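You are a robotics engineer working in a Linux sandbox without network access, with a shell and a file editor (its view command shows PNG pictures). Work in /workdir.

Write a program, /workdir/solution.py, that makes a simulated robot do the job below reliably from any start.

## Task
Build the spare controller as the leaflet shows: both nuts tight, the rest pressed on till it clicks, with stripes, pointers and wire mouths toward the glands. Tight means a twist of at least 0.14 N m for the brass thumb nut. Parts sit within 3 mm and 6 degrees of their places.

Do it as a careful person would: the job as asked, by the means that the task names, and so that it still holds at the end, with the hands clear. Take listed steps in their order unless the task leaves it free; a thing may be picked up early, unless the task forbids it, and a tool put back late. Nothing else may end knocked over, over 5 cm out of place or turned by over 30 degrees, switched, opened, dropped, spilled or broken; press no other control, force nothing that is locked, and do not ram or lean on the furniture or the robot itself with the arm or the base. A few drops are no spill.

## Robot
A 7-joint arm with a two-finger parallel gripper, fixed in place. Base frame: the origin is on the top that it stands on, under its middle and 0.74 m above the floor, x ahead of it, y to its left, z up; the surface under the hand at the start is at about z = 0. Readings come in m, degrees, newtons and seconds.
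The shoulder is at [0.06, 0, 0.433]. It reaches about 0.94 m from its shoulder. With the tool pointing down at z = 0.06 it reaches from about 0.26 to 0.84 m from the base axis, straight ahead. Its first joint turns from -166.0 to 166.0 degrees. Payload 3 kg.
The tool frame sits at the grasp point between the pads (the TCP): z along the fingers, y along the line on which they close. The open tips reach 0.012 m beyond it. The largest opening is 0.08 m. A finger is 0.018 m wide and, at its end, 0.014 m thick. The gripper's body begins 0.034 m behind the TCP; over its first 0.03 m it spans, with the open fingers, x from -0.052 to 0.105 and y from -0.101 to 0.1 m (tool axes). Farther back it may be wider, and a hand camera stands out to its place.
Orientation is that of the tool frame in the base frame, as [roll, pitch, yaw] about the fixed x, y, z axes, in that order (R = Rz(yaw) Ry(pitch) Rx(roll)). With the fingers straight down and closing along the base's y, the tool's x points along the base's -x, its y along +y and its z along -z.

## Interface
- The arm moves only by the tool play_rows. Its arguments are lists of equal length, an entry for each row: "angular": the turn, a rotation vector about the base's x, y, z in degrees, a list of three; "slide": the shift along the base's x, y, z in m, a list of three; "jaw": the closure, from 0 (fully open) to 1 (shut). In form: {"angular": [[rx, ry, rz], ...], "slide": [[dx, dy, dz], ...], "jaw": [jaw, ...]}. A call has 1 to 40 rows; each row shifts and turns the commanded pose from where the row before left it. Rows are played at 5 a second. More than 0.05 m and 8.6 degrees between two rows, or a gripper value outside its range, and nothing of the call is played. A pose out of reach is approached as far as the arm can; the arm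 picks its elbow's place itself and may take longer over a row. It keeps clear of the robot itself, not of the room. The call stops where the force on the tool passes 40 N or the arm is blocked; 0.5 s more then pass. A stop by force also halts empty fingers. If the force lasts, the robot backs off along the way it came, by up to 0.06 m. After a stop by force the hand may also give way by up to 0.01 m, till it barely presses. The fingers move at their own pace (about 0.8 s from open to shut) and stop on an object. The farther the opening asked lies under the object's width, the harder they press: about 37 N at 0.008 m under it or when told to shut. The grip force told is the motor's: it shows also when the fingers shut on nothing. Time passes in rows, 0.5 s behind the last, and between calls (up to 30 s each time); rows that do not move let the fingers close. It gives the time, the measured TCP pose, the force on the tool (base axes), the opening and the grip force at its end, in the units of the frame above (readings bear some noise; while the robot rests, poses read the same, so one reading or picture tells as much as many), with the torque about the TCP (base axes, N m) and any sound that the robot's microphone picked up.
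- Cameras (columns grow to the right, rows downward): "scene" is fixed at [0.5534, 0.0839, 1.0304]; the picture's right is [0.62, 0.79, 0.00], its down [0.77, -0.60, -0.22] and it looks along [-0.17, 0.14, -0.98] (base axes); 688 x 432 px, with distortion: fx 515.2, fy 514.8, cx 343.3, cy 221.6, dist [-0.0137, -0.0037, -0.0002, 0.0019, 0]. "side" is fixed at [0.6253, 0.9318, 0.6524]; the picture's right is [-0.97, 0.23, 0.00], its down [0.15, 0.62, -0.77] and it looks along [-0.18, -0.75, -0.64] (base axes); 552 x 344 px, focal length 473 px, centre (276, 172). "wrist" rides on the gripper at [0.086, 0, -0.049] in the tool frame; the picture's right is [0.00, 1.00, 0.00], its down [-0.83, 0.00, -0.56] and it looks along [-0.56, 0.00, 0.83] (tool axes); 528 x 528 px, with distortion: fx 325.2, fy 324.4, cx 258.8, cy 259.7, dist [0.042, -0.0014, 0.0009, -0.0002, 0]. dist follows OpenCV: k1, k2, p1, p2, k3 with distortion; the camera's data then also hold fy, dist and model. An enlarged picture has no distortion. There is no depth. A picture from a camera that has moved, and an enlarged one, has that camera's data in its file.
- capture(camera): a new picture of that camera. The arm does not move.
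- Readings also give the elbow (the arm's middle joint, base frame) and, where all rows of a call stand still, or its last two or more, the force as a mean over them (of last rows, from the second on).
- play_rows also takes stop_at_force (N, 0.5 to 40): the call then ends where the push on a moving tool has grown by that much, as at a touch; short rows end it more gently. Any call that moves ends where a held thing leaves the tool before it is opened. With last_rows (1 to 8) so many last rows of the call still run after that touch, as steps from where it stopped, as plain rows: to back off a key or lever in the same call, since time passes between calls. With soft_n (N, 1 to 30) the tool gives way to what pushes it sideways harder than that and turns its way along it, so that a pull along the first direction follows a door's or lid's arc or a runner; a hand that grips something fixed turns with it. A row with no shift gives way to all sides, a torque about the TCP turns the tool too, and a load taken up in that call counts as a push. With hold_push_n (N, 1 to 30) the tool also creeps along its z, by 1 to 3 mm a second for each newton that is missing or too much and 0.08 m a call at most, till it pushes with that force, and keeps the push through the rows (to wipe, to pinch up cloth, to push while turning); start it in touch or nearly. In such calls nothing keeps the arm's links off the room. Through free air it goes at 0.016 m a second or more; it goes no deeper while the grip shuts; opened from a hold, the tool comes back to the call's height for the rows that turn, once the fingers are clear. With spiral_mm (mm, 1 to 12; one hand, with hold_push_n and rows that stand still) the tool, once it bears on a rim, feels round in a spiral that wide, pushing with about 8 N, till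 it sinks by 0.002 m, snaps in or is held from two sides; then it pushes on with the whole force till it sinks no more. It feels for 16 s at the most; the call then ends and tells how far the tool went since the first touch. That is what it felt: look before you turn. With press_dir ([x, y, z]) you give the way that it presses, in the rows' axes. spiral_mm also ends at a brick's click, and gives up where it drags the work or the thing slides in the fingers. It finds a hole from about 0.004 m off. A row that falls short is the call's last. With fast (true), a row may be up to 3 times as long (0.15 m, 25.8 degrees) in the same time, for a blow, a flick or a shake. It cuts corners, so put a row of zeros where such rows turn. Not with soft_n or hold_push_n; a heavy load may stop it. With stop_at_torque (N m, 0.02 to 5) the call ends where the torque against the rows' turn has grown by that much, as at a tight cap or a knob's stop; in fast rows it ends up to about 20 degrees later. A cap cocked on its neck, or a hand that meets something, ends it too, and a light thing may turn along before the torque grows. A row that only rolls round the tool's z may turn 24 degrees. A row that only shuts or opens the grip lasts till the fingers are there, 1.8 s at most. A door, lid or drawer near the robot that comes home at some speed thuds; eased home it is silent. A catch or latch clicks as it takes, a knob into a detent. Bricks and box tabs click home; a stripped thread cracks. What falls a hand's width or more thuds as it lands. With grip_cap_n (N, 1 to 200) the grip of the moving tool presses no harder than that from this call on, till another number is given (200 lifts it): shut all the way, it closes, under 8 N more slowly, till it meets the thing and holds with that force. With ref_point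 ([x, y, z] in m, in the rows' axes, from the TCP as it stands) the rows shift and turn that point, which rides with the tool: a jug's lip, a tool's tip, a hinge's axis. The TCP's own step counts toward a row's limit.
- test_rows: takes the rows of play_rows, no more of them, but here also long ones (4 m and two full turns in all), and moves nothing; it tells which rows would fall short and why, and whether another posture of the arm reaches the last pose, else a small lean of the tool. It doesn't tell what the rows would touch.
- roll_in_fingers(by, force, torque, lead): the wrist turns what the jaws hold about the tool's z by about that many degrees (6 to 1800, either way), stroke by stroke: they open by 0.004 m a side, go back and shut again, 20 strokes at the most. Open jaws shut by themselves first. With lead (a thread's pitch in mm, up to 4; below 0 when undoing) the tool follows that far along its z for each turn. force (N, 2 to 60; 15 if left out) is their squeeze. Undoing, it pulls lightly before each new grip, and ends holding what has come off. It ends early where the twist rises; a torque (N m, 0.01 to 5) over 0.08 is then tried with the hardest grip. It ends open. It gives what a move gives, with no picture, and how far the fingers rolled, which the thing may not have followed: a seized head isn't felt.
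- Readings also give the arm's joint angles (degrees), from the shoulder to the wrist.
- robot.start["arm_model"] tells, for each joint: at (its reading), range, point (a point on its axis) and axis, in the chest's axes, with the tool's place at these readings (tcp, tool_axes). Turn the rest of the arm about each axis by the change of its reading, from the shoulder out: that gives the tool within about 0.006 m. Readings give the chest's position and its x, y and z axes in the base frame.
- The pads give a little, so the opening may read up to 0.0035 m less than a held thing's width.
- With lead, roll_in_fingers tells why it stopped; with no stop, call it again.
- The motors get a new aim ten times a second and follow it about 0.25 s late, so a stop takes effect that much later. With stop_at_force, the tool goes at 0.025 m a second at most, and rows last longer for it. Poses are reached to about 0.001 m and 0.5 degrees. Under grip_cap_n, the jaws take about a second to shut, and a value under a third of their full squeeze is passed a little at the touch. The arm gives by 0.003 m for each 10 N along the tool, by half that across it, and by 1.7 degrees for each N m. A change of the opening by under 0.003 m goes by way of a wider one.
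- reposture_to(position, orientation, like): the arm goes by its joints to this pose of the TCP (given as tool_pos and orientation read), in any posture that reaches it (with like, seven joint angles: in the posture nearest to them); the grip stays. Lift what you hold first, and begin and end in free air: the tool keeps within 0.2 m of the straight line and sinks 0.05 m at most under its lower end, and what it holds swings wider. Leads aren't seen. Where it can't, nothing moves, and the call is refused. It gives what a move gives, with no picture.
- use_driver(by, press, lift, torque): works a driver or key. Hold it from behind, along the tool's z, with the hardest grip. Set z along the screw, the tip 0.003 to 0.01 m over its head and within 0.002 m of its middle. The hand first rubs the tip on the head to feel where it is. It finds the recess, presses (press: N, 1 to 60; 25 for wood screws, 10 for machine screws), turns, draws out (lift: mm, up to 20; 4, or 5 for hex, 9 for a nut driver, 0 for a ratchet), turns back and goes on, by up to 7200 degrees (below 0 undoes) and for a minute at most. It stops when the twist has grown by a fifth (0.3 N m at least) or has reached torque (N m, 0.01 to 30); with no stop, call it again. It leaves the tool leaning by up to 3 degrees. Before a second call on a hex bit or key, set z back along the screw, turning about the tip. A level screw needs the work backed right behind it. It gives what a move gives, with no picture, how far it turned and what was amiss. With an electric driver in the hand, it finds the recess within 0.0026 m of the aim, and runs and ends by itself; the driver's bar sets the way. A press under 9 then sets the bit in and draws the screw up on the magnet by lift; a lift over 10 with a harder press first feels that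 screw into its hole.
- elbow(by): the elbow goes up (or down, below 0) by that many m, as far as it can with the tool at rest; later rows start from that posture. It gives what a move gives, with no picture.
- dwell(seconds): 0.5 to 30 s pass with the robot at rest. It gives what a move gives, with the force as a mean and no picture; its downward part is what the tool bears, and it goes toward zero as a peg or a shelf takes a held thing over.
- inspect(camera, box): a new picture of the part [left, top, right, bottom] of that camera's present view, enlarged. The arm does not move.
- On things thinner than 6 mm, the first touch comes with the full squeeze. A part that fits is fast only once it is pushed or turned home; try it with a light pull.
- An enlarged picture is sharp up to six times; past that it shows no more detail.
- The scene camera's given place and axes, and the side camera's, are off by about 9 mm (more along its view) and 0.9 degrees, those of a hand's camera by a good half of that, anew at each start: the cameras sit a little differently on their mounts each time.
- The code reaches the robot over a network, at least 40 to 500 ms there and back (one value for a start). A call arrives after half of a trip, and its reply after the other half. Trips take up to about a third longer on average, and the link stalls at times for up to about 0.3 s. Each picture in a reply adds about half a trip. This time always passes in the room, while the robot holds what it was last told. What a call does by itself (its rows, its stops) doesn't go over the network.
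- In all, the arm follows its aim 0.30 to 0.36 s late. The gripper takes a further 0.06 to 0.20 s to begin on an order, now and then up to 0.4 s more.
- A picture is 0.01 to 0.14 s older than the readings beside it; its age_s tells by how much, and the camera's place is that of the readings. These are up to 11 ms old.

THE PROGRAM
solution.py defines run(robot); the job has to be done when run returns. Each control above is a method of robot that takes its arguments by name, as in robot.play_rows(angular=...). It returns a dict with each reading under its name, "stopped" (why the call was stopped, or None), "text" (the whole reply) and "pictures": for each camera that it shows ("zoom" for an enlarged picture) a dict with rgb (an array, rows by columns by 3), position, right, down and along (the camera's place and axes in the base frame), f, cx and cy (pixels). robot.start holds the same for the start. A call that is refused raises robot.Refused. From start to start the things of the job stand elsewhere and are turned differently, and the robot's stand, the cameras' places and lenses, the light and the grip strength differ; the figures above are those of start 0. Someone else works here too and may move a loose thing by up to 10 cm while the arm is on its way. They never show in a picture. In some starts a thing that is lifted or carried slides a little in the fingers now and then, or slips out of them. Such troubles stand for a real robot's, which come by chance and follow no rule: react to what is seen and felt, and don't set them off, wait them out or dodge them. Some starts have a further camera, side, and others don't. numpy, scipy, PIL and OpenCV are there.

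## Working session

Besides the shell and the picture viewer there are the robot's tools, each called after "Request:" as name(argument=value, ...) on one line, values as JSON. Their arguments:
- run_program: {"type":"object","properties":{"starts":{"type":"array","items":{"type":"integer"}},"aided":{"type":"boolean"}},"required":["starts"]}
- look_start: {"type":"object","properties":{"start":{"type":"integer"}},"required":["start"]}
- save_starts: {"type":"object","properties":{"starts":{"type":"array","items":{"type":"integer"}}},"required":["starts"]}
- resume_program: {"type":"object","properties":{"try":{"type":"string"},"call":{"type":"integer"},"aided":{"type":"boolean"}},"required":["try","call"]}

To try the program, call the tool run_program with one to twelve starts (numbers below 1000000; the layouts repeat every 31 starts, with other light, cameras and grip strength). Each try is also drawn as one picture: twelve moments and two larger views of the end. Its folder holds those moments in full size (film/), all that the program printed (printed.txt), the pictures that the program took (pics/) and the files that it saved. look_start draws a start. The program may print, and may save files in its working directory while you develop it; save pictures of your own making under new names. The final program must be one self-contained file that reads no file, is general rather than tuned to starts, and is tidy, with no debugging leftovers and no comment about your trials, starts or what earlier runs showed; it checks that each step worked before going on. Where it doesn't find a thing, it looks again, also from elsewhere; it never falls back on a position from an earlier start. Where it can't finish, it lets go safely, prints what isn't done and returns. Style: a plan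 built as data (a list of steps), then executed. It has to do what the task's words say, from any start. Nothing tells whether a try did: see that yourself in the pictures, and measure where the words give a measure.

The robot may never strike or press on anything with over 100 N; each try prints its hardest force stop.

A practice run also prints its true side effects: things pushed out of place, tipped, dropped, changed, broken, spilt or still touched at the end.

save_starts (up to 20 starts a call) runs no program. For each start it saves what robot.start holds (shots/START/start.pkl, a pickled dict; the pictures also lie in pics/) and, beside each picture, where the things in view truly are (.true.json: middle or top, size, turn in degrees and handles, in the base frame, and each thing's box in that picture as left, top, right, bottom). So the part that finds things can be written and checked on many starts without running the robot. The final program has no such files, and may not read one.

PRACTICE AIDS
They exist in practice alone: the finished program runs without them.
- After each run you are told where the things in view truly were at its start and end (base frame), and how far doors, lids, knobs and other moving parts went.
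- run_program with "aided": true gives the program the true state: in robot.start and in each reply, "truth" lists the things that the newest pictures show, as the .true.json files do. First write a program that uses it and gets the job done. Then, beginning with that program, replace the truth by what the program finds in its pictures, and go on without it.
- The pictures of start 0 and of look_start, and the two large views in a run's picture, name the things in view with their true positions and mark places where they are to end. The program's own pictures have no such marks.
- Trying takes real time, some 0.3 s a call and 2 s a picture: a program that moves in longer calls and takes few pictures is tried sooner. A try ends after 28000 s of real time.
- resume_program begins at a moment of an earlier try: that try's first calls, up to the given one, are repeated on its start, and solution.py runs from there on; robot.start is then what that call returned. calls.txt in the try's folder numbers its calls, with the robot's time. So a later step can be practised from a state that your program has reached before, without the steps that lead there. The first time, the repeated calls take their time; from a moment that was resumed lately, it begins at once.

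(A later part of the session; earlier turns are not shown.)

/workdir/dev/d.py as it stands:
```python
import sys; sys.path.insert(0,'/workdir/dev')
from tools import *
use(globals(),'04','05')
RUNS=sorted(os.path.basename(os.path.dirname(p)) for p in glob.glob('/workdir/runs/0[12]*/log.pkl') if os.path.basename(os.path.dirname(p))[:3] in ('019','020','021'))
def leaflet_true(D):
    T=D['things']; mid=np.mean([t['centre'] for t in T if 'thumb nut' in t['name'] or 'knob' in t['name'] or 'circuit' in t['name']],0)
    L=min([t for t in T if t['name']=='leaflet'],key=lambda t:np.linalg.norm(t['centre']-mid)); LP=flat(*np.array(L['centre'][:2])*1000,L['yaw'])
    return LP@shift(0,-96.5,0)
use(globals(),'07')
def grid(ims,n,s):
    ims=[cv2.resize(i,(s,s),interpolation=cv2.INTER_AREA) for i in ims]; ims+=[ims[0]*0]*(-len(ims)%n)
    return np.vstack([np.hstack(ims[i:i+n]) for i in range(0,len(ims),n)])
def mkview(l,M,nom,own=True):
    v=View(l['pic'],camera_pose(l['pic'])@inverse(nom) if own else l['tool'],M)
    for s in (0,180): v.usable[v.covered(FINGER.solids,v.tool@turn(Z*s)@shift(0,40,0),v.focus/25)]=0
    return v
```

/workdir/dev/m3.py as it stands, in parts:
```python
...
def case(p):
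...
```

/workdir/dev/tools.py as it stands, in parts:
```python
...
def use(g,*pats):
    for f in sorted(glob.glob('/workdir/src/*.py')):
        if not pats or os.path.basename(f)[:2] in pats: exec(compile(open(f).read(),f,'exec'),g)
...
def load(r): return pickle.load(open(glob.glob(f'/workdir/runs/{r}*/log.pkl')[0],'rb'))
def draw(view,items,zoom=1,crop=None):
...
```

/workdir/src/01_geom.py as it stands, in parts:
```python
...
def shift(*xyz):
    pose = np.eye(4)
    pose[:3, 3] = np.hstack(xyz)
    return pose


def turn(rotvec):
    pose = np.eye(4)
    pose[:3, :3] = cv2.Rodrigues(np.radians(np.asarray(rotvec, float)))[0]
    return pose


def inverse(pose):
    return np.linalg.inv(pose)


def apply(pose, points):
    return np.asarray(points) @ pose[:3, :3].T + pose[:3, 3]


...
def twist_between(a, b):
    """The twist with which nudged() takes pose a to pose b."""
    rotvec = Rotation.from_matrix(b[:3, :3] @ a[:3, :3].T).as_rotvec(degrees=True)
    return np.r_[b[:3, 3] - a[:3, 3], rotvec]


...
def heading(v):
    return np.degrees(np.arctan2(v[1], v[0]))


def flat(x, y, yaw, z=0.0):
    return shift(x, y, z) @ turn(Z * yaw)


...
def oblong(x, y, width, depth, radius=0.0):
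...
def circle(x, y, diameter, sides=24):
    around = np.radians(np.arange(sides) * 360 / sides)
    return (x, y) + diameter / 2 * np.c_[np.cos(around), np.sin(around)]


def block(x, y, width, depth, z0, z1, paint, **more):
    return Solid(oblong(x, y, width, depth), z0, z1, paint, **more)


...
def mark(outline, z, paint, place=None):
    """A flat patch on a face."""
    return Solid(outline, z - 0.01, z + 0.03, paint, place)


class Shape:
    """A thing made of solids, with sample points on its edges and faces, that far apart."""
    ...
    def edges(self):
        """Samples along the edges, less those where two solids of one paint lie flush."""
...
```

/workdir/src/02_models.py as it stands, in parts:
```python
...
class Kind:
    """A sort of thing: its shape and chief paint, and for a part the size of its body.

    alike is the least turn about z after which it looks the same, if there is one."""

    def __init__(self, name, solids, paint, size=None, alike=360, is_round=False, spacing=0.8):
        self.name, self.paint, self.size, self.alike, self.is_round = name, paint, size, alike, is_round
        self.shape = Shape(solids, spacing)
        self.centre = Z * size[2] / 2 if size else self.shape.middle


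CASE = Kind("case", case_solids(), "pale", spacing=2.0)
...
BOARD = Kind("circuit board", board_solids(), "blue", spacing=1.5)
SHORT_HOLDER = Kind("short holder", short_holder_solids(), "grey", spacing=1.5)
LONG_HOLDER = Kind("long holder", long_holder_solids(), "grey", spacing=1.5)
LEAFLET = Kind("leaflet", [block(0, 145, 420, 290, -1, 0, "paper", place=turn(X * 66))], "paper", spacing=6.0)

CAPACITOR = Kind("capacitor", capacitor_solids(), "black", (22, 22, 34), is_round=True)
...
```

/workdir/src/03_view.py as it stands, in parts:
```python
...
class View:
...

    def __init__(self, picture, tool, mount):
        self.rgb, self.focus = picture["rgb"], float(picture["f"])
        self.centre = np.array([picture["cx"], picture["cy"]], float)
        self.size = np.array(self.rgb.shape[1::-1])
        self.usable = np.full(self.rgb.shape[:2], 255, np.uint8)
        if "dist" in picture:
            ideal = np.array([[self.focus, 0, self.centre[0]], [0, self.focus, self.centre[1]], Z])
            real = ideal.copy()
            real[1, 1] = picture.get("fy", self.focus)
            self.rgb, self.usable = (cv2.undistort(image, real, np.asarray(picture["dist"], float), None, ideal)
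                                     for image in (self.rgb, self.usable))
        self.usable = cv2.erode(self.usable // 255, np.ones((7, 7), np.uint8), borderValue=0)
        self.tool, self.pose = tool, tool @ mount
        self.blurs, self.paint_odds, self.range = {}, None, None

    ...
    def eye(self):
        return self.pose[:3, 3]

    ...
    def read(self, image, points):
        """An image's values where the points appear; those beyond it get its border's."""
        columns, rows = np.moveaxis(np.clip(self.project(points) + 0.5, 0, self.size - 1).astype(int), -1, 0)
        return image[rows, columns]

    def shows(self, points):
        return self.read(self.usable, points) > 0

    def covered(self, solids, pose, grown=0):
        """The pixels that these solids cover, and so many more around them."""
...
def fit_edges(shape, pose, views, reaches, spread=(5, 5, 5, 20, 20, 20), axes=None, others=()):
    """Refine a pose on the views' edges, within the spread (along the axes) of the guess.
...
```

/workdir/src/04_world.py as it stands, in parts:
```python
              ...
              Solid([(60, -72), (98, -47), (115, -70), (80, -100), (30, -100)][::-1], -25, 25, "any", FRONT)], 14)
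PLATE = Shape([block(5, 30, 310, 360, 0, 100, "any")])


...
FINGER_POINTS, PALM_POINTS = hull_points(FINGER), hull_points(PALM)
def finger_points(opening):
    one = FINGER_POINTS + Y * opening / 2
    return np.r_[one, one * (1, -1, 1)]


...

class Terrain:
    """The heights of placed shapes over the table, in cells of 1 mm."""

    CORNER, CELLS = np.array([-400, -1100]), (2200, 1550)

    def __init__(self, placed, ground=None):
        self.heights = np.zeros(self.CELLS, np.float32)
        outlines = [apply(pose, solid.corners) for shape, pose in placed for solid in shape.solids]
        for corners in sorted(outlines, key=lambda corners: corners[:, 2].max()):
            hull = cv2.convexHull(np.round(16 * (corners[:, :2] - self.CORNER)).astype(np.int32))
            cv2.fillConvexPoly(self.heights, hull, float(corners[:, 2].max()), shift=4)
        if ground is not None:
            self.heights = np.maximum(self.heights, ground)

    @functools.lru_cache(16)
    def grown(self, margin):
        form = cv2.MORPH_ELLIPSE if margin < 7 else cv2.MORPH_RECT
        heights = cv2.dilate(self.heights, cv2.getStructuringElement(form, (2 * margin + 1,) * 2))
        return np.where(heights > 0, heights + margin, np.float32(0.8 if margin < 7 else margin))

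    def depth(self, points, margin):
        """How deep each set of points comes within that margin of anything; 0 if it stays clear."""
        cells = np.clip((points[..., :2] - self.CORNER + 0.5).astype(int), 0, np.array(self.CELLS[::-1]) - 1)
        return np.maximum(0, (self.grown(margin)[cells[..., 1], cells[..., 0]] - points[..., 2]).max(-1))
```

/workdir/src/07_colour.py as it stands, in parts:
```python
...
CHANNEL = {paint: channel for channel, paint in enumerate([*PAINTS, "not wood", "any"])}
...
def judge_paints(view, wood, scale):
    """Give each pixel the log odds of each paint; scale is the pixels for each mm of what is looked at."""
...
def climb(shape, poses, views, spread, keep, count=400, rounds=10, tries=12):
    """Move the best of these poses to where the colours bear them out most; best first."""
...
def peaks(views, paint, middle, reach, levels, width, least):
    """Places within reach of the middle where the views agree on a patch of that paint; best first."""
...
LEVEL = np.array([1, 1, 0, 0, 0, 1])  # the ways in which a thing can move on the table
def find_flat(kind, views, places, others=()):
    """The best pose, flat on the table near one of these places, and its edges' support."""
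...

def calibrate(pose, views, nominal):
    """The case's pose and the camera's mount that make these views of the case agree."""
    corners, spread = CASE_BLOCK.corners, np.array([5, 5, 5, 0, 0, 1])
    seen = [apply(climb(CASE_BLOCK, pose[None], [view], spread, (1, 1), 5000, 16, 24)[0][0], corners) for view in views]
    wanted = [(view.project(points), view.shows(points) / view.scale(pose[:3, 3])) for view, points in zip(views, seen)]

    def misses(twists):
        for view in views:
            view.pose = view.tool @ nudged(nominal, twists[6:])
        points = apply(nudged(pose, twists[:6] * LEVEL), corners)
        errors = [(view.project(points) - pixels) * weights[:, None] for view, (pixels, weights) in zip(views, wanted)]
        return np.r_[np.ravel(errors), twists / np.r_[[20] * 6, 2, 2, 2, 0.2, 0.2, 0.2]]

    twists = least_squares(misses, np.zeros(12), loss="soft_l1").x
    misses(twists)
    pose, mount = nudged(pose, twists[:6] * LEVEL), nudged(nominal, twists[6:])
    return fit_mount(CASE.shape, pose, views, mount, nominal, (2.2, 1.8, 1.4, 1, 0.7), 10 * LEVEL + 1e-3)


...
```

View /tmp/a.png

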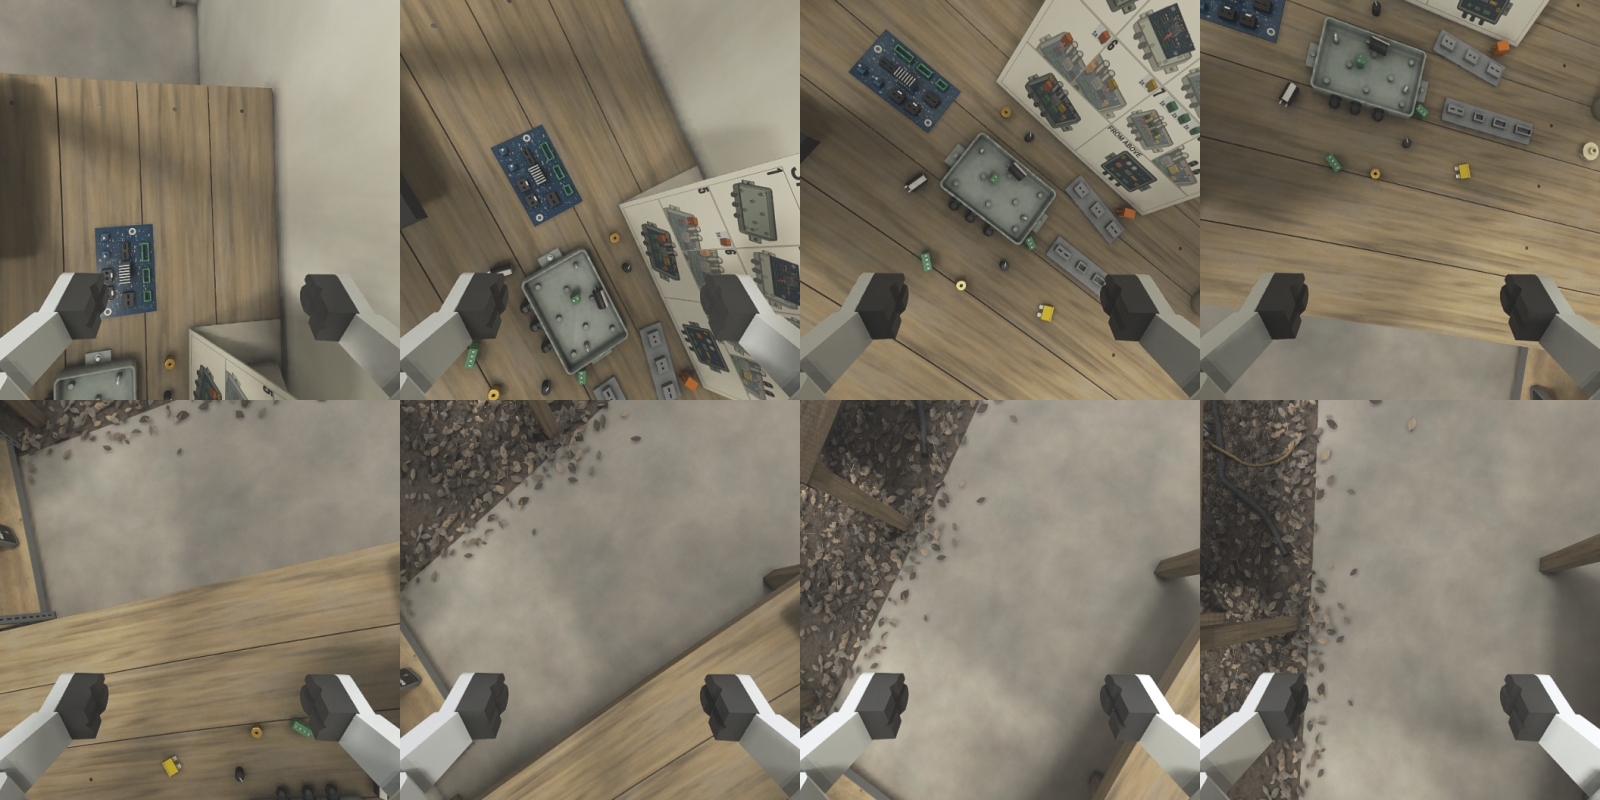

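```bash
cd /workdir; python - <<'E'
import re
p='src/02_models.py'; s=open(p).read()
s=s.replace('''    alike is the least turn about z after which it looks the same, if there is one."""

    def __init__(self, name, solids, paint, size=None, alike=360, is_round=False, spacing=0.8):
        self.name, self.paint, self.size, self.alike, self.is_round = name, paint, size, alike, is_round
        self.shape = Shape(solids, spacing)
''','''    alike is the least turn about z after which it looks the same; bulk is what the hand keeps clear of."""

    def __init__(self, name, solids, paint, size=None, alike=360, is_round=False, spacing=0.8, bulk=None):
        self.name, self.paint, self.size, self.alike, self.is_round = name, paint, size, alike, is_round
        self.shape, self.bulk = Shape(solids, spacing), bulk or solids
''')
s=s.replace('''LEAFLET = Kind("leaflet", [block(0, 145, 420, 290, -1, 0, "paper", place=turn(X * 66))], "paper", spacing=6.0)
''','''LEAFLET = Kind("leaflet", [block(0, 151, 422, 302, -1, 0, "not wood", place=turn(X * 61))], "not wood", spacing=5.0,
               bulk=[block(0, 100 + 0.277 * z, 426, 200 - 0.554 * z, 0, z + 7, "any") for z in range(0, 264, 7)]
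               + [block(0, 680, 3000, 1000, 0, 1000, "any")])  # with the wall behind it
PLATE = Kind("robot's plate", [block(5, 32, 310, 364, 0, 100, "not wood")], "not wood")
''')
open(p,'w').write(s)
p='src/04_world.py'; s=open(p).read()
s=s.replace('''PLATE = Shape([block(5, 30, 310, 360, 0, 100, "any")])
''','')
open(p,'w').write(s)
E
cat > dev/w1.py <<'E'
from d import *
import time
def find_leaflet(views, case):
    shape = Shape(LEAFLET.shape.solids + [mark(oblong(0, 20, 480, 100), 0.1, "wood"), mark(oblong(0, 40, 422, 80), 0.12, "any")])
    poses = np.array([case @ flat(x, y, yaw) for x in range(-100, 161, 20) for y in range(110, 221, 10) for yaw in range(-12, 13, 6)])
    pose = climb(shape, poses, views, np.array([8, 8, 0, 0, 0, 2]), (30, 2), 3000)[0][0]
    return pose, *fit_edges(LEAFLET.shape, pose, views, (12, 8, 5, 3), 10 * LEVEL + 1e-3)
ims=[]
for r in RUNS[int(sys.argv[1]):int(sys.argv[2])]:
    D=load(r); L=D['log']; M=D['mount']; mount,case,w,board=pickle.load(open(f'/tmp/{r}.pkl','rb')); LP=leaflet_true(D)
    S=[mkview(l,mount,M) for l in L if l['tag']=='survey']
    for v in S: judge_paints(v,w,.68)
    t=time.time(); p0,p,sup=find_leaflet(S,case)
    d=lambda p: (inverse(LP)@p)
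    print(r,'leaflet',d(p0)[:2,3],round(heading(d(p0)[:3,0]),1),d(p)[:2,3],round(heading(d(p)[:3,0]),1),sup.mean().round(2),round(time.time()-t,1),'wall',round(LP[:3,1]@LP[:3,3]+190), 'case r',round(np.hypot(*case[:2,3])))
    v=max(S,key=lambda v:v.shows(apply(p,LEAFLET.shape.edges.points)).sum()); ims.append(draw(v,[(LEAFLET.shape,p)]))
cv2.imwrite(f'/tmp/a{sys.argv[1]}.png',grid(ims,5,380))
E
python dev/w1.py 0 10
```

```text
019_start64 leaflet [-0.29  1.51] -0.1 [-0.58  1.95] -0.2 0.31 7.4 wall 633 case r 498
019_start65 leaflet [1.45 4.  ] 0.5 [1.37 3.1 ] 0.4 0.42 6.3 wall 699 case r 529
019_start66 leaflet [0.72 3.14] 1.0 [-0.68  2.09] 0.2 0.37 6.4 wall 593 case r 458
019_start67 leaflet [1.18 1.06] 0.5 [1.47 2.58] 0.0 0.41 6.8 wall 680 case r 529
019_start68 leaflet [2.47 1.37] 0.4 [-1.36  1.75] -0.1 0.4 6.3 wall 682 case r 554
019_start69 leaflet [ 0.58 -0.09] 0.1 [ 0.81 -0.04] 0.4 0.33 6.8 wall 582 case r 516
019_start70 leaflet [-13.67   1.74] 0.8 [-9.3   2.01] 0.1 0.25 6.4 wall 640 case r 459
019_start71 leaflet [1.79 0.18] 0.4 [1.66 0.74] 0.7 0.32 6.3 wall 649 case r 499
019_start72 leaflet [30.33  1.13] 1.4 [20.11  3.4 ] 0.0 0.19 6.0 wall 664 case r 636
019_start73 leaflet [1.81 0.86] 0.4 [0.32 1.82] 0.1 0.41 6.3 wall 689 case r 457
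```

View /tmp/a0.png

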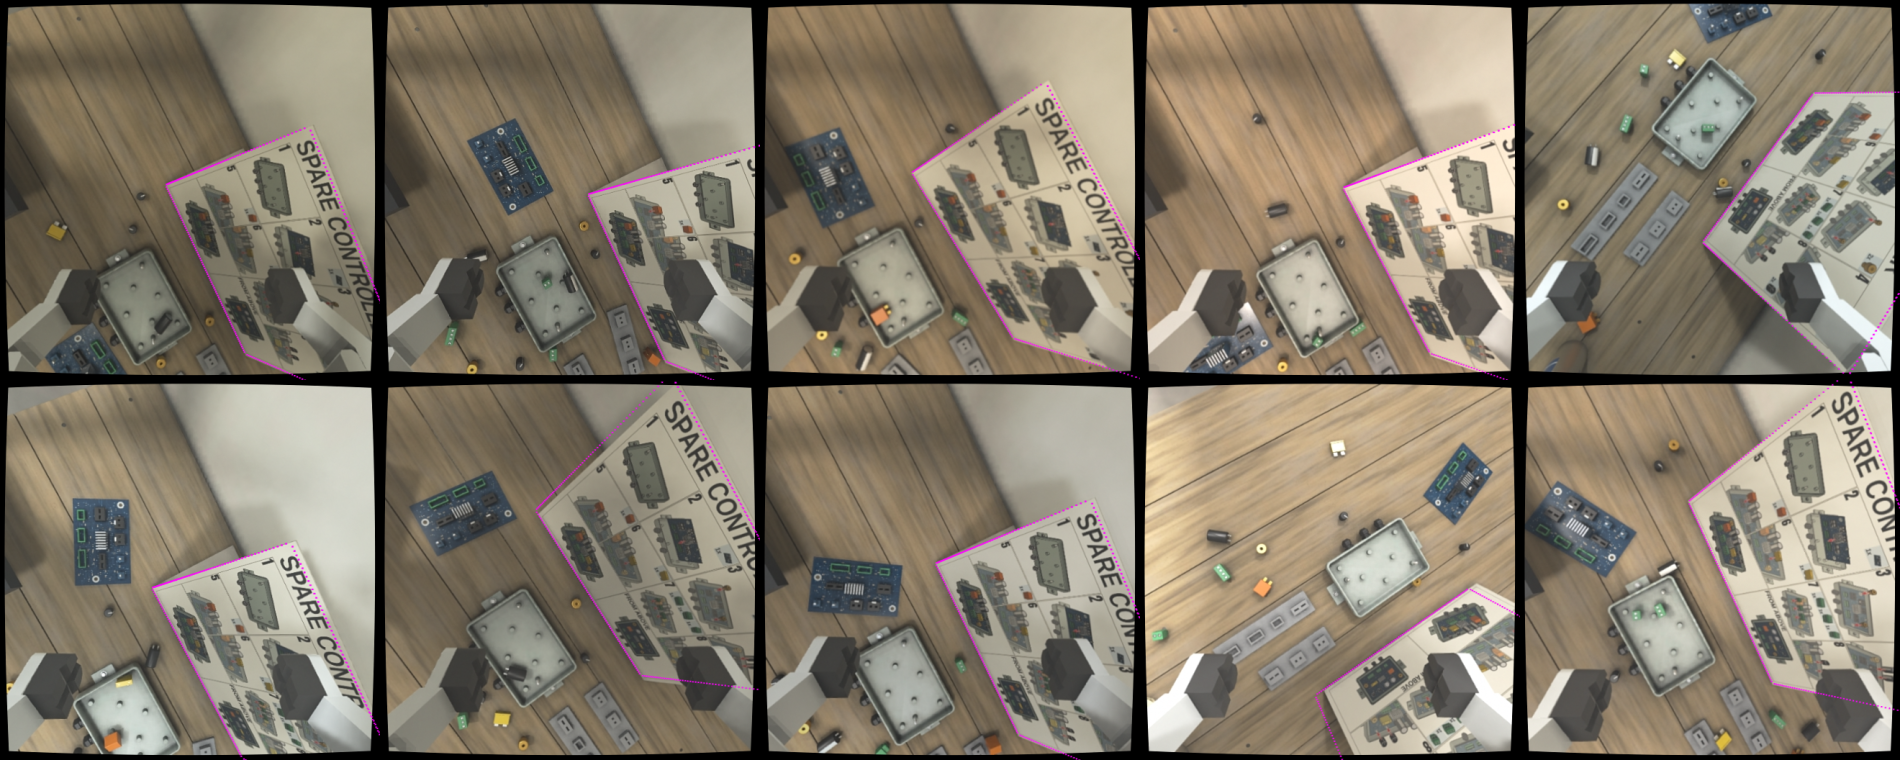

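```bash
cd /workdir; python - <<'E'
p='src/04_world.py'; s=open(p).read()
s=s[:s.index('class Terrain:')]+'''def hand_points(opening):
    return np.r_[PALM_POINTS, finger_points(opening)]


class Terrain:
    """The heights of placed solids over the table, in cells of 1 mm."""

    CORNER, CELLS = np.array([-400, -1100]), (2200, 1550)

    def __init__(self, placed, ground=0.0):
        self.heights, self.widened = np.zeros(self.CELLS, np.float32), {}
        outlines = [apply(pose, solid.corners) for solids, pose in placed for solid in solids]
        for corners in sorted(outlines, key=lambda corners: corners[:, 2].max()):
            hull = cv2.convexHull(np.round(16 * (corners[:, :2] - self.CORNER)).astype(np.int32))
            cv2.fillConvexPoly(self.heights, hull, float(corners[:, 2].max()), shift=4)
        self.heights = np.maximum(self.heights, ground, dtype=np.float32)

    def under(self, points, margin):
        """The least heights at these places that keep that margin from everything."""
        if margin not in self.widened:
            form = cv2.MORPH_ELLIPSE if margin < 7 else cv2.MORPH_RECT
            heights = cv2.dilate(self.heights, cv2.getStructuringElement(form, (2 * margin + 1,) * 2))
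            self.widened[margin] = np.where(heights > 0, heights + margin, np.float32(0.8 if margin < 7 else margin))
        cells = np.clip((points[..., :2] - self.CORNER + 0.5).astype(int), 0, np.array(self.CELLS[::-1]) - 1)
        return self.widened[margin][cells[..., 1], cells[..., 0]]

    def depth(self, points, margin):
        """How deep each set of points comes within that margin of anything; 0 if it stays clear."""
        return np.maximum(0, (self.under(points, margin) - points[..., 2]).max(-1))
'''
open(p,'w').write(s)

p='src/03_view.py'; s=open(p).read()
s=s.replace('''    def __init__(self, picture, tool, mount):''','''    def __init__(self, picture, tool, mount):''')
open(p,'w').write(s)

p='src/07_colour.py'; s=open(p).read()
s=s.replace('''def calibrate(pose''','''def find_leaflet(views, case):
    """The pose of the leaflet that stands behind the case."""
    around = [mark(oblong(0, 20, 480, 100), 0.1, "wood"), mark(oblong(0, 40, 422, 80), 0.12, "any")]
    poses = np.array([case @ flat(x, y, yaw) for x in range(-100, 161, 40) for y in range(110, 221, 15) for yaw in (-8, 0, 8)])
    pose = climb(Shape(LEAFLET.shape.solids + around), poses, views, np.array([8, 8, 0, 0, 0, 2]), (12, 2), 2500)[0][0]
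    fits = [fit_edges(LEAFLET.shape, pose @ shift(x, 0, 0), views, (10, 6, 3), 10 * LEVEL + 1e-3) for x in (-28, -14, 0, 14, 28)]
    return max(fits, key=lambda fit: fit[1].mean())[0]


def calibrate(pose''')
open(p,'w').write(s)
E
cat > src/08_scene.py <<'E'


# ---------------------------------------------------------------- what is where

class Thing:
    def __init__(self, kind, pose):
        self.kind, self.pose = kind, pose

    @property
    def centre(self):
        return apply(self.pose, self.kind.centre)

    @property
    def placed(self):
        return self.kind.shape, self.pose


class Bench:
    """What wide views tell of the table: where it is bare, and how high unknown things on it may be."""

    STEP = 5

    def __init__(self, views, things):
        rows, columns = np.indices(np.array(Terrain.CELLS) // self.STEP)
        self.places = np.dstack([columns + 0.5, rows + 0.5, 0 * rows]) * self.STEP + np.r_[Terrain.CORNER, 0]
        verdicts = [self.verdict(view, things) for view in views]
        bare, filled = self.votes(views, verdicts, self.places)
        wooden = self.opened((bare > 0) & (bare >= filled), 5)
        _, labels, stats, _ = cv2.connectedComponentsWithStats(wooden)
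        outline = cv2.convexHull(cv2.findNonZero(np.uint8(labels == 1 + stats[1:, cv2.CC_STAT_AREA].argmax())))
        self.top = cv2.fillConvexPoly(np.zeros_like(wooden), outline, 1) > 0
        self.bare = self.top & (bare >= 2) & (bare > 2 * filled)
        standing = self.opened(self.top & (filled > 2 * bare), 3) > 0
        heights = np.zeros(standing.shape, np.float32)
        for level in range(10, 281, 10):
            heights[standing] = level
            bare, filled = self.votes(views, verdicts, self.places[standing] + Z * level)
            standing[standing] = filled > 3 * bare
        self.heights = cv2.resize(heights, Terrain.CELLS[::-1], interpolation=cv2.INTER_NEAREST)

    @staticmethod
    def opened(mask, size):
        return cv2.morphologyEx(np.uint8(mask), cv2.MORPH_OPEN, np.ones((size, size), np.uint8))

    @staticmethod
    def verdict(view, things):
        """For each pixel: 1 where it shows wood, -1 where it shows something unknown, else 0."""
        wooden = cv2.medianBlur(np.uint8(view.paint_odds[..., CHANNEL["wood"]] > -0.7), 5) > 0
        known = np.any([view.covered(thing.kind.shape.solids, thing.pose, 3) for thing in things], 0)
        return np.where(wooden, 1, np.where(known, 0, -1)) * view.usable

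    @staticmethod
    def votes(views, verdicts, points):
        said = np.array([view.read(verdict, points) for view, verdict in zip(views, verdicts)])
        return (said > 0).sum(0), (said < 0).sum(0)

    def holds(self, point):
        column, row = ((point[:2] - Terrain.CORNER) // self.STEP).astype(int)
        return self.top[np.clip(row, 0, len(self.top) - 1), np.clip(column, 0, self.top.shape[1] - 1)]
E
cat > dev/w2.py <<'E'
from d import *
use(globals(),'08')
import time
ims=[]
for r in RUNS[int(sys.argv[1]):int(sys.argv[2])]:
    D=load(r); L=D['log']; M=D['mount']; mount,case,w,board=pickle.load(open(f'/tmp/{r}.pkl','rb')); LP=leaflet_true(D)
    S=[mkview(l,mount,M) for l in L if l['tag']=='survey']
    for v in S: judge_paints(v,w,.68)
    t=time.time(); p=find_leaflet(S,case); d=inverse(LP)@p
    things=[Thing(PLATE,np.eye(4)),Thing(CASE,case),Thing(BOARD,board),Thing(LEAFLET,p)]
    B=Bench(S,things); out=[]
    for kind,name in ((LONG_HOLDER,'long parts'),(SHORT_HOLDER,'short parts')):
        for v in S:
            for th in things:
                v.paint_odds[v.covered(th.kind.shape.solids,th.pose),CHANNEL['grey']]=-1
        P=[q for s,q in peaks(S,'grey',case[:2,3],600,[6],40,0) if B.holds(q)][:10]
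        h,sup=find_flat(kind,S,P); things.append(Thing(kind,h)); tr=[t for t in D['things'] if name in t['name']][0]
        out.append((twist_between(flat(*np.array(tr['centre'][:2])*1000,tr['yaw']),h)[[0,1,5]].round(1),round(sup,2)))
    t1=time.time(); B=Bench(S,things)
    print(r,'leaflet',d[:2,3],out,round(t1-t,1),round(time.time()-t1,1))
    T=Terrain([(t.kind.bulk,t.pose) for t in things]); im=np.zeros(Terrain.CELLS+(3,),np.uint8)
    im[...,0]=np.clip(T.heights*2+(T.heights>0)*80,0,255); im[...,2]=np.clip(B.heights+(B.heights>0)*60,0,255); im[...,1]=cv2.resize(np.uint8(B.top*40+B.bare*40),im.shape[1::-1])
    for t in D['things']:
        cv2.circle(im,tuple((np.array(t['centre'][:2])*1000-Terrain.CORNER).astype(int).tolist()),5,(255,255,255),-1)
    ims.append(cv2.resize(im[350:2150,200:1500][::-1],None,fx=.3,fy=.3,interpolation=cv2.INTER_AREA))
cv2.imwrite(f'/tmp/a{sys.argv[1]}.png',np.hstack(ims))
E
export OMP_NUM_THREADS=1 OPENBLAS_NUM_THREADS=1; python dev/w2.py 0 5 & python dev/w2.py 5 10; wait; python -c "
import cv2,numpy as np
cv2.imwrite('/tmp/a.png',np.vstack([cv2.imread('/tmp/a0.png'),cv2.imread('/tmp/a5.png')]))"
```

```text
Traceback (most recent call last):
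  File "/workdir/dev/w2.py", line 17, in <module>
    h,sup=find_flat(kind,S,P); things.append(Thing(kind,h)); tr=[t for t in D['things'] if name in t['name']][0]
                                                                ~~~~~~~~~~~~~~~~~~~~~~~~~~~~~~~~~~~~~~~~~~~~~^^^
IndexError: list index out of range
Traceback (most recent call last):
  File "/workdir/dev/w2.py", line 17, in <module>
    h,sup=find_flat(kind,S,P); things.append(Thing(kind,h)); tr=[t for t in D['things'] if name in t['name']][0]
                                                                ~~~~~~~~~~~~~~~~~~~~~~~~~~~~~~~~~~~~~~~~~~~~~^^^
IndexError: list index out of range
Traceback (most recent call last):
  File "<string>", line 3, in <module>
    cv2.imwrite('/tmp/a.png',np.vstack([cv2.imread('/tmp/a0.png'),cv2.imread('/tmp/a5.png')]))
                             ~~~~~~~~~^^^^^^^^^^^^^^^^^^^^^^^^^^^^^^^^^^^^^^^^^^^^^^^^^^^^^^^
ValueError: all the input array dimensions except for the concatenation axis must match exactly, but along dimension 1, the array at index 0 has size 1900 and the array at index 1 has size 1560
```

View /tmp/a.png

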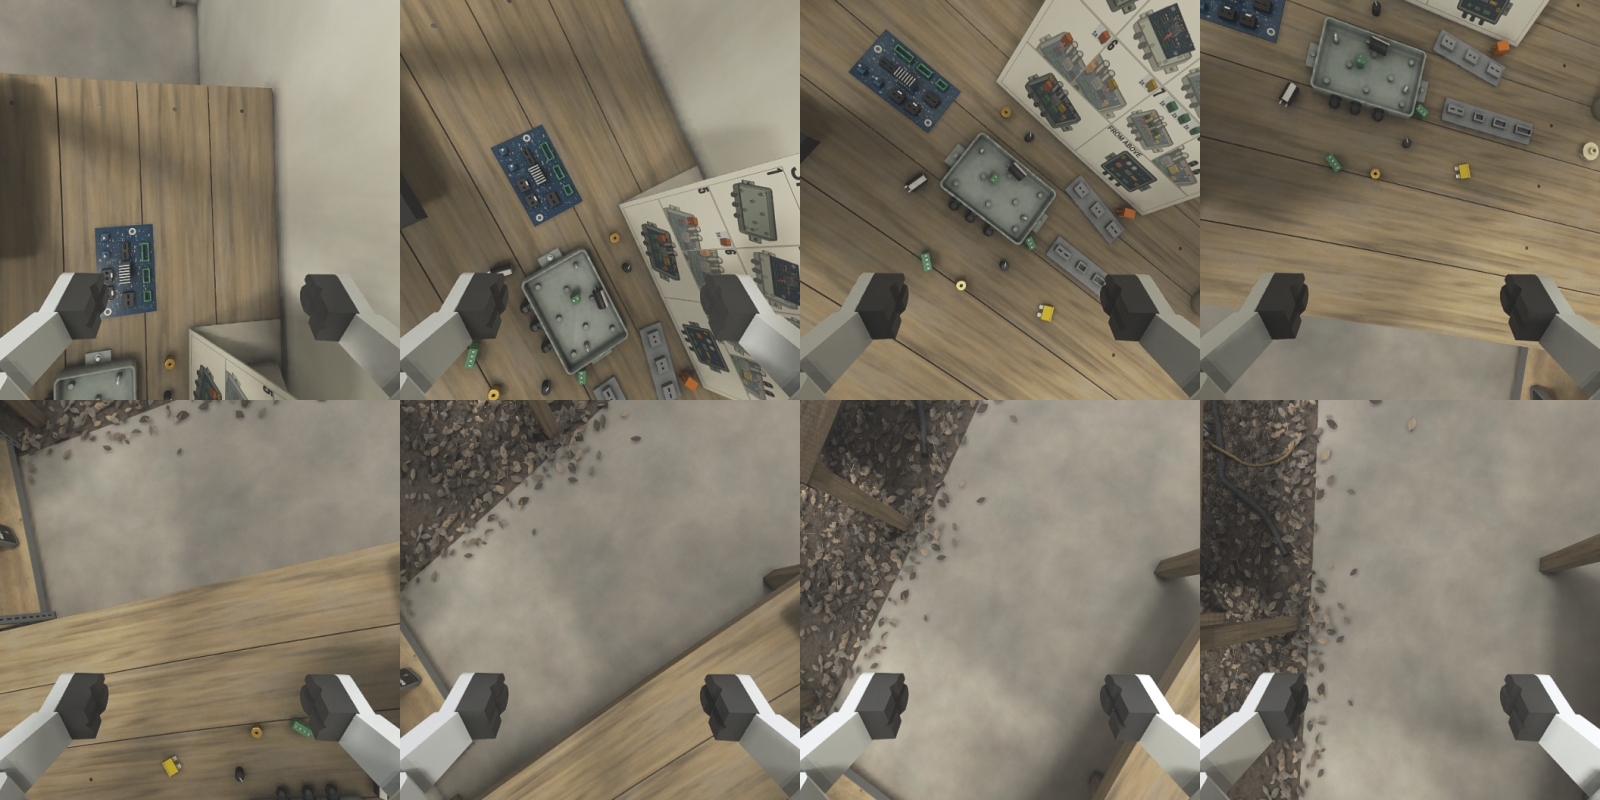

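```bash
cd /workdir; python - <<'E'
p='dev/w2.py'; s=open(p).read()
s=s.replace("tr=[t for t in D['things'] if name in t['name']][0]","tr=[t for t in D['things'] if name in t['name']]")
s=s.replace("out.append((twist_between(flat(*np.array(tr['centre'][:2])*1000,tr['yaw']),h)[[0,1,5]].round(1),round(sup,2)))","out.append(str([twist_between(flat(*np.array(tr['centre'][:2])*1000,tr['yaw']),h)[[0,1,5]].round(1) for tr in tr])+f'{sup:.2f}')")
open(p,'w').write(s)
E
export OMP_NUM_THREADS=1 OPENBLAS_NUM_THREADS=1; python dev/w2.py 0 5 & python dev/w2.py 5 10; wait; python -c "
import cv2,numpy as np
cv2.imwrite('/tmp/a.png',np.vstack([cv2.imread('/tmp/a0.png'),cv2.imread('/tmp/a5.png')]))"
```

```text
019_start64 leaflet [-0.58  1.95] ['[]0.01', '[]0.03'] 7.5 0.3
019_start65 leaflet [1.36 3.1 ] ['[]0.14', '[]0.16'] 8.4 0.3
019_start66 leaflet [-0.68  2.09] ['[array([-185.7, -446.7,  166.2])]0.02', '[]0.12'] 8.2 0.3
019_start67 leaflet [1.47 2.58] ['[]0.21', '[]0.23'] 7.2 0.2
019_start68 leaflet [-1.35  1.75] ['[array([-0.1,  0.4, -0. ])]0.27', '[array([-0. ,  0.3,  0. ])]0.28'] 7.7 0.3
019_start69 leaflet [ 0.82 -0.  ] ['[]0.00', '[]0.17'] 7.3 0.3
019_start70 leaflet [1.56 2.02] ['[]0.04', '[]0.26'] 10.1 0.4
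019_start71 leaflet [1.68 0.77] ['[]0.03', '[]0.00'] 9.1 0.3
019_start72 leaflet [-1.22  3.33] ['[array([ 2.5,  2.9, -0.1])]0.22', '[array([ 0.1, -0.1,  0. ])]0.29'] 8.3 0.2
019_start73 leaflet [0.32 1.82] ['[array([ 0.5,  0.3, -0.3])]0.23', '[array([0.3, 0.5, 0.1])]0.27'] 7.3 0.2
```

View /tmp/a.png

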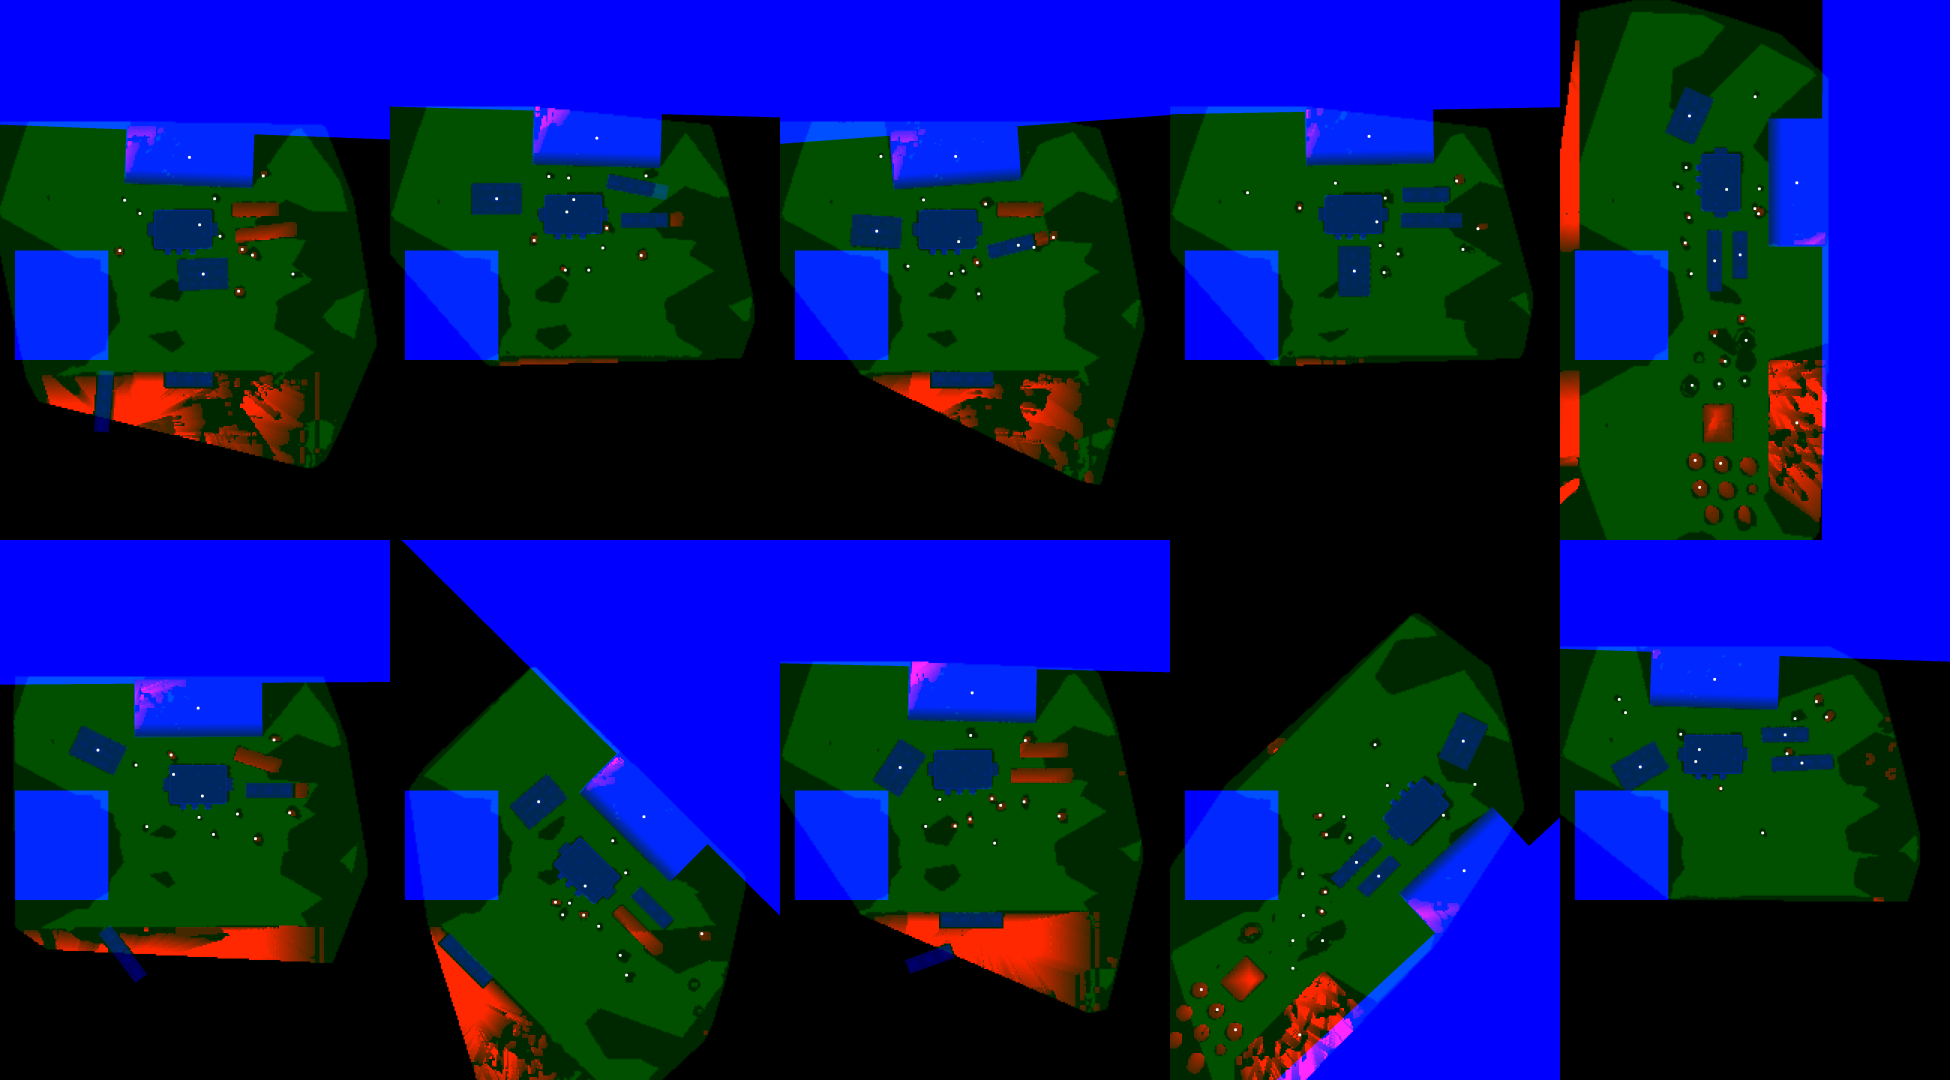

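```bash
cd /workdir; python - <<'E'
p='src/08_scene.py'; s=open(p).read()
s=s[:s.index('class Bench:')]+'''class Bench:
    """What wide views tell of the table: where it is, where it is bare, and how high unknown things may be."""

    STEP = 5

    def __init__(self, views, things):
        rows, columns = np.indices(np.array(Terrain.CELLS) // self.STEP)
        self.places = np.dstack([columns + 0.5, rows + 0.5, 0 * rows]) * self.STEP + np.r_[Terrain.CORNER, 0]
        verdicts = [self.verdict(view, things) for view in views]
        wooden, unknown = self.votes(views, verdicts, self.places)
        self.bare = (wooden >= 2) & (wooden > 2 * unknown)
        standing = self.opened(unknown > wooden, 3)
        self.top = cv2.blur(np.float32(wooden > unknown) - 1.5 * np.float32(standing), (51, 51)) > 0.02
        heights = 140 * np.float32(self.opened(standing, 6))  # shiny things mirror the wood and seem too low
        for level in range(10, 281, 10):
            heights[standing] = np.maximum(heights[standing], level)
            wooden, unknown = self.votes(views, verdicts, self.places[standing] + Z * level)
            standing[standing] = unknown > wooden
        self.heights = cv2.resize(heights, Terrain.CELLS[::-1], interpolation=cv2.INTER_NEAREST)

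    @staticmethod
    def opened(mask, size):
        return cv2.morphologyEx(np.uint8(mask), cv2.MORPH_OPEN, np.ones((size, size), np.uint8)) > 0

    @staticmethod
    def verdict(view, things):
        """For each pixel: 1 where it shows wood, -1 where it shows something unknown, else 0."""
        wooden = cv2.medianBlur(np.uint8(view.paint_odds[..., CHANNEL["wood"]] > -0.7), 5) > 0
        known = np.any([view.covered(thing.kind.shape.solids, thing.pose, 3) for thing in things], 0)
        return np.where(known, 0, np.where(wooden, 1, -1)) * view.usable

    @staticmethod
    def votes(views, verdicts, points):
        said = np.array([view.read(verdict, points) for view, verdict in zip(views, verdicts)])
        return (said > 0).sum(0), (said < 0).sum(0)

    def holds(self, point):
        column, row = ((point[:2] - Terrain.CORNER) // self.STEP).astype(int)
        return self.top[np.clip(row, 0, len(self.top) - 1), np.clip(column, 0, self.top.shape[1] - 1)]
'''
open(p,'w').write(s)
E
export OMP_NUM_THREADS=1 OPENBLAS_NUM_THREADS=1; python dev/w2.py 0 5 & python dev/w2.py 5 10; wait; python -c "
import cv2,numpy as np
cv2.imwrite('/tmp/a.png',cv2.resize(np.vstack([cv2.imread('/tmp/a0.png'),cv2.imread('/tmp/a5.png')]),None,fx=.8,fy=.8,interpolation=cv2.INTER_AREA))"
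```

```text
019_start64 leaflet [-0.58  1.95] ['[]0.21', '[]0.24'] 10.3 0.9
019_start65 leaflet [1.36 3.1 ] ['[]0.14', '[]0.16'] 10.5 0.9
019_start66 leaflet [-0.68  2.09] ['[array([-1.6,  1.1,  0.1])]0.18', '[]0.21'] 11.5 0.8
019_start67 leaflet [1.47 2.58] ['[]0.21', '[]0.23'] 10.7 1.0
019_start68 leaflet [-1.35  1.75] ['[array([-0.1,  0.4, -0. ])]0.27', '[array([-0. ,  0.3,  0. ])]0.28'] 10.3 0.6
019_start69 leaflet [ 0.82 -0.  ] ['[]0.24', '[]0.26'] 10.9 1.0
019_start70 leaflet [1.56 2.02] ['[]0.12', '[]0.18'] 10.9 1.1
019_start71 leaflet [1.68 0.77] ['[]0.25', '[]0.24'] 11.0 0.9
019_start72 leaflet [-1.22  3.33] ['[array([ 57. , -62.9,   0. ])]0.13', '[array([-57.5,  63.2, 179.8])]0.18'] 11.3 0.8
019_start73 leaflet [0.32 1.82] ['[array([ 0.5,  0.3, -0.3])]0.23', '[array([0.3, 0.5, 0.1])]0.27'] 9.8 0.6
```

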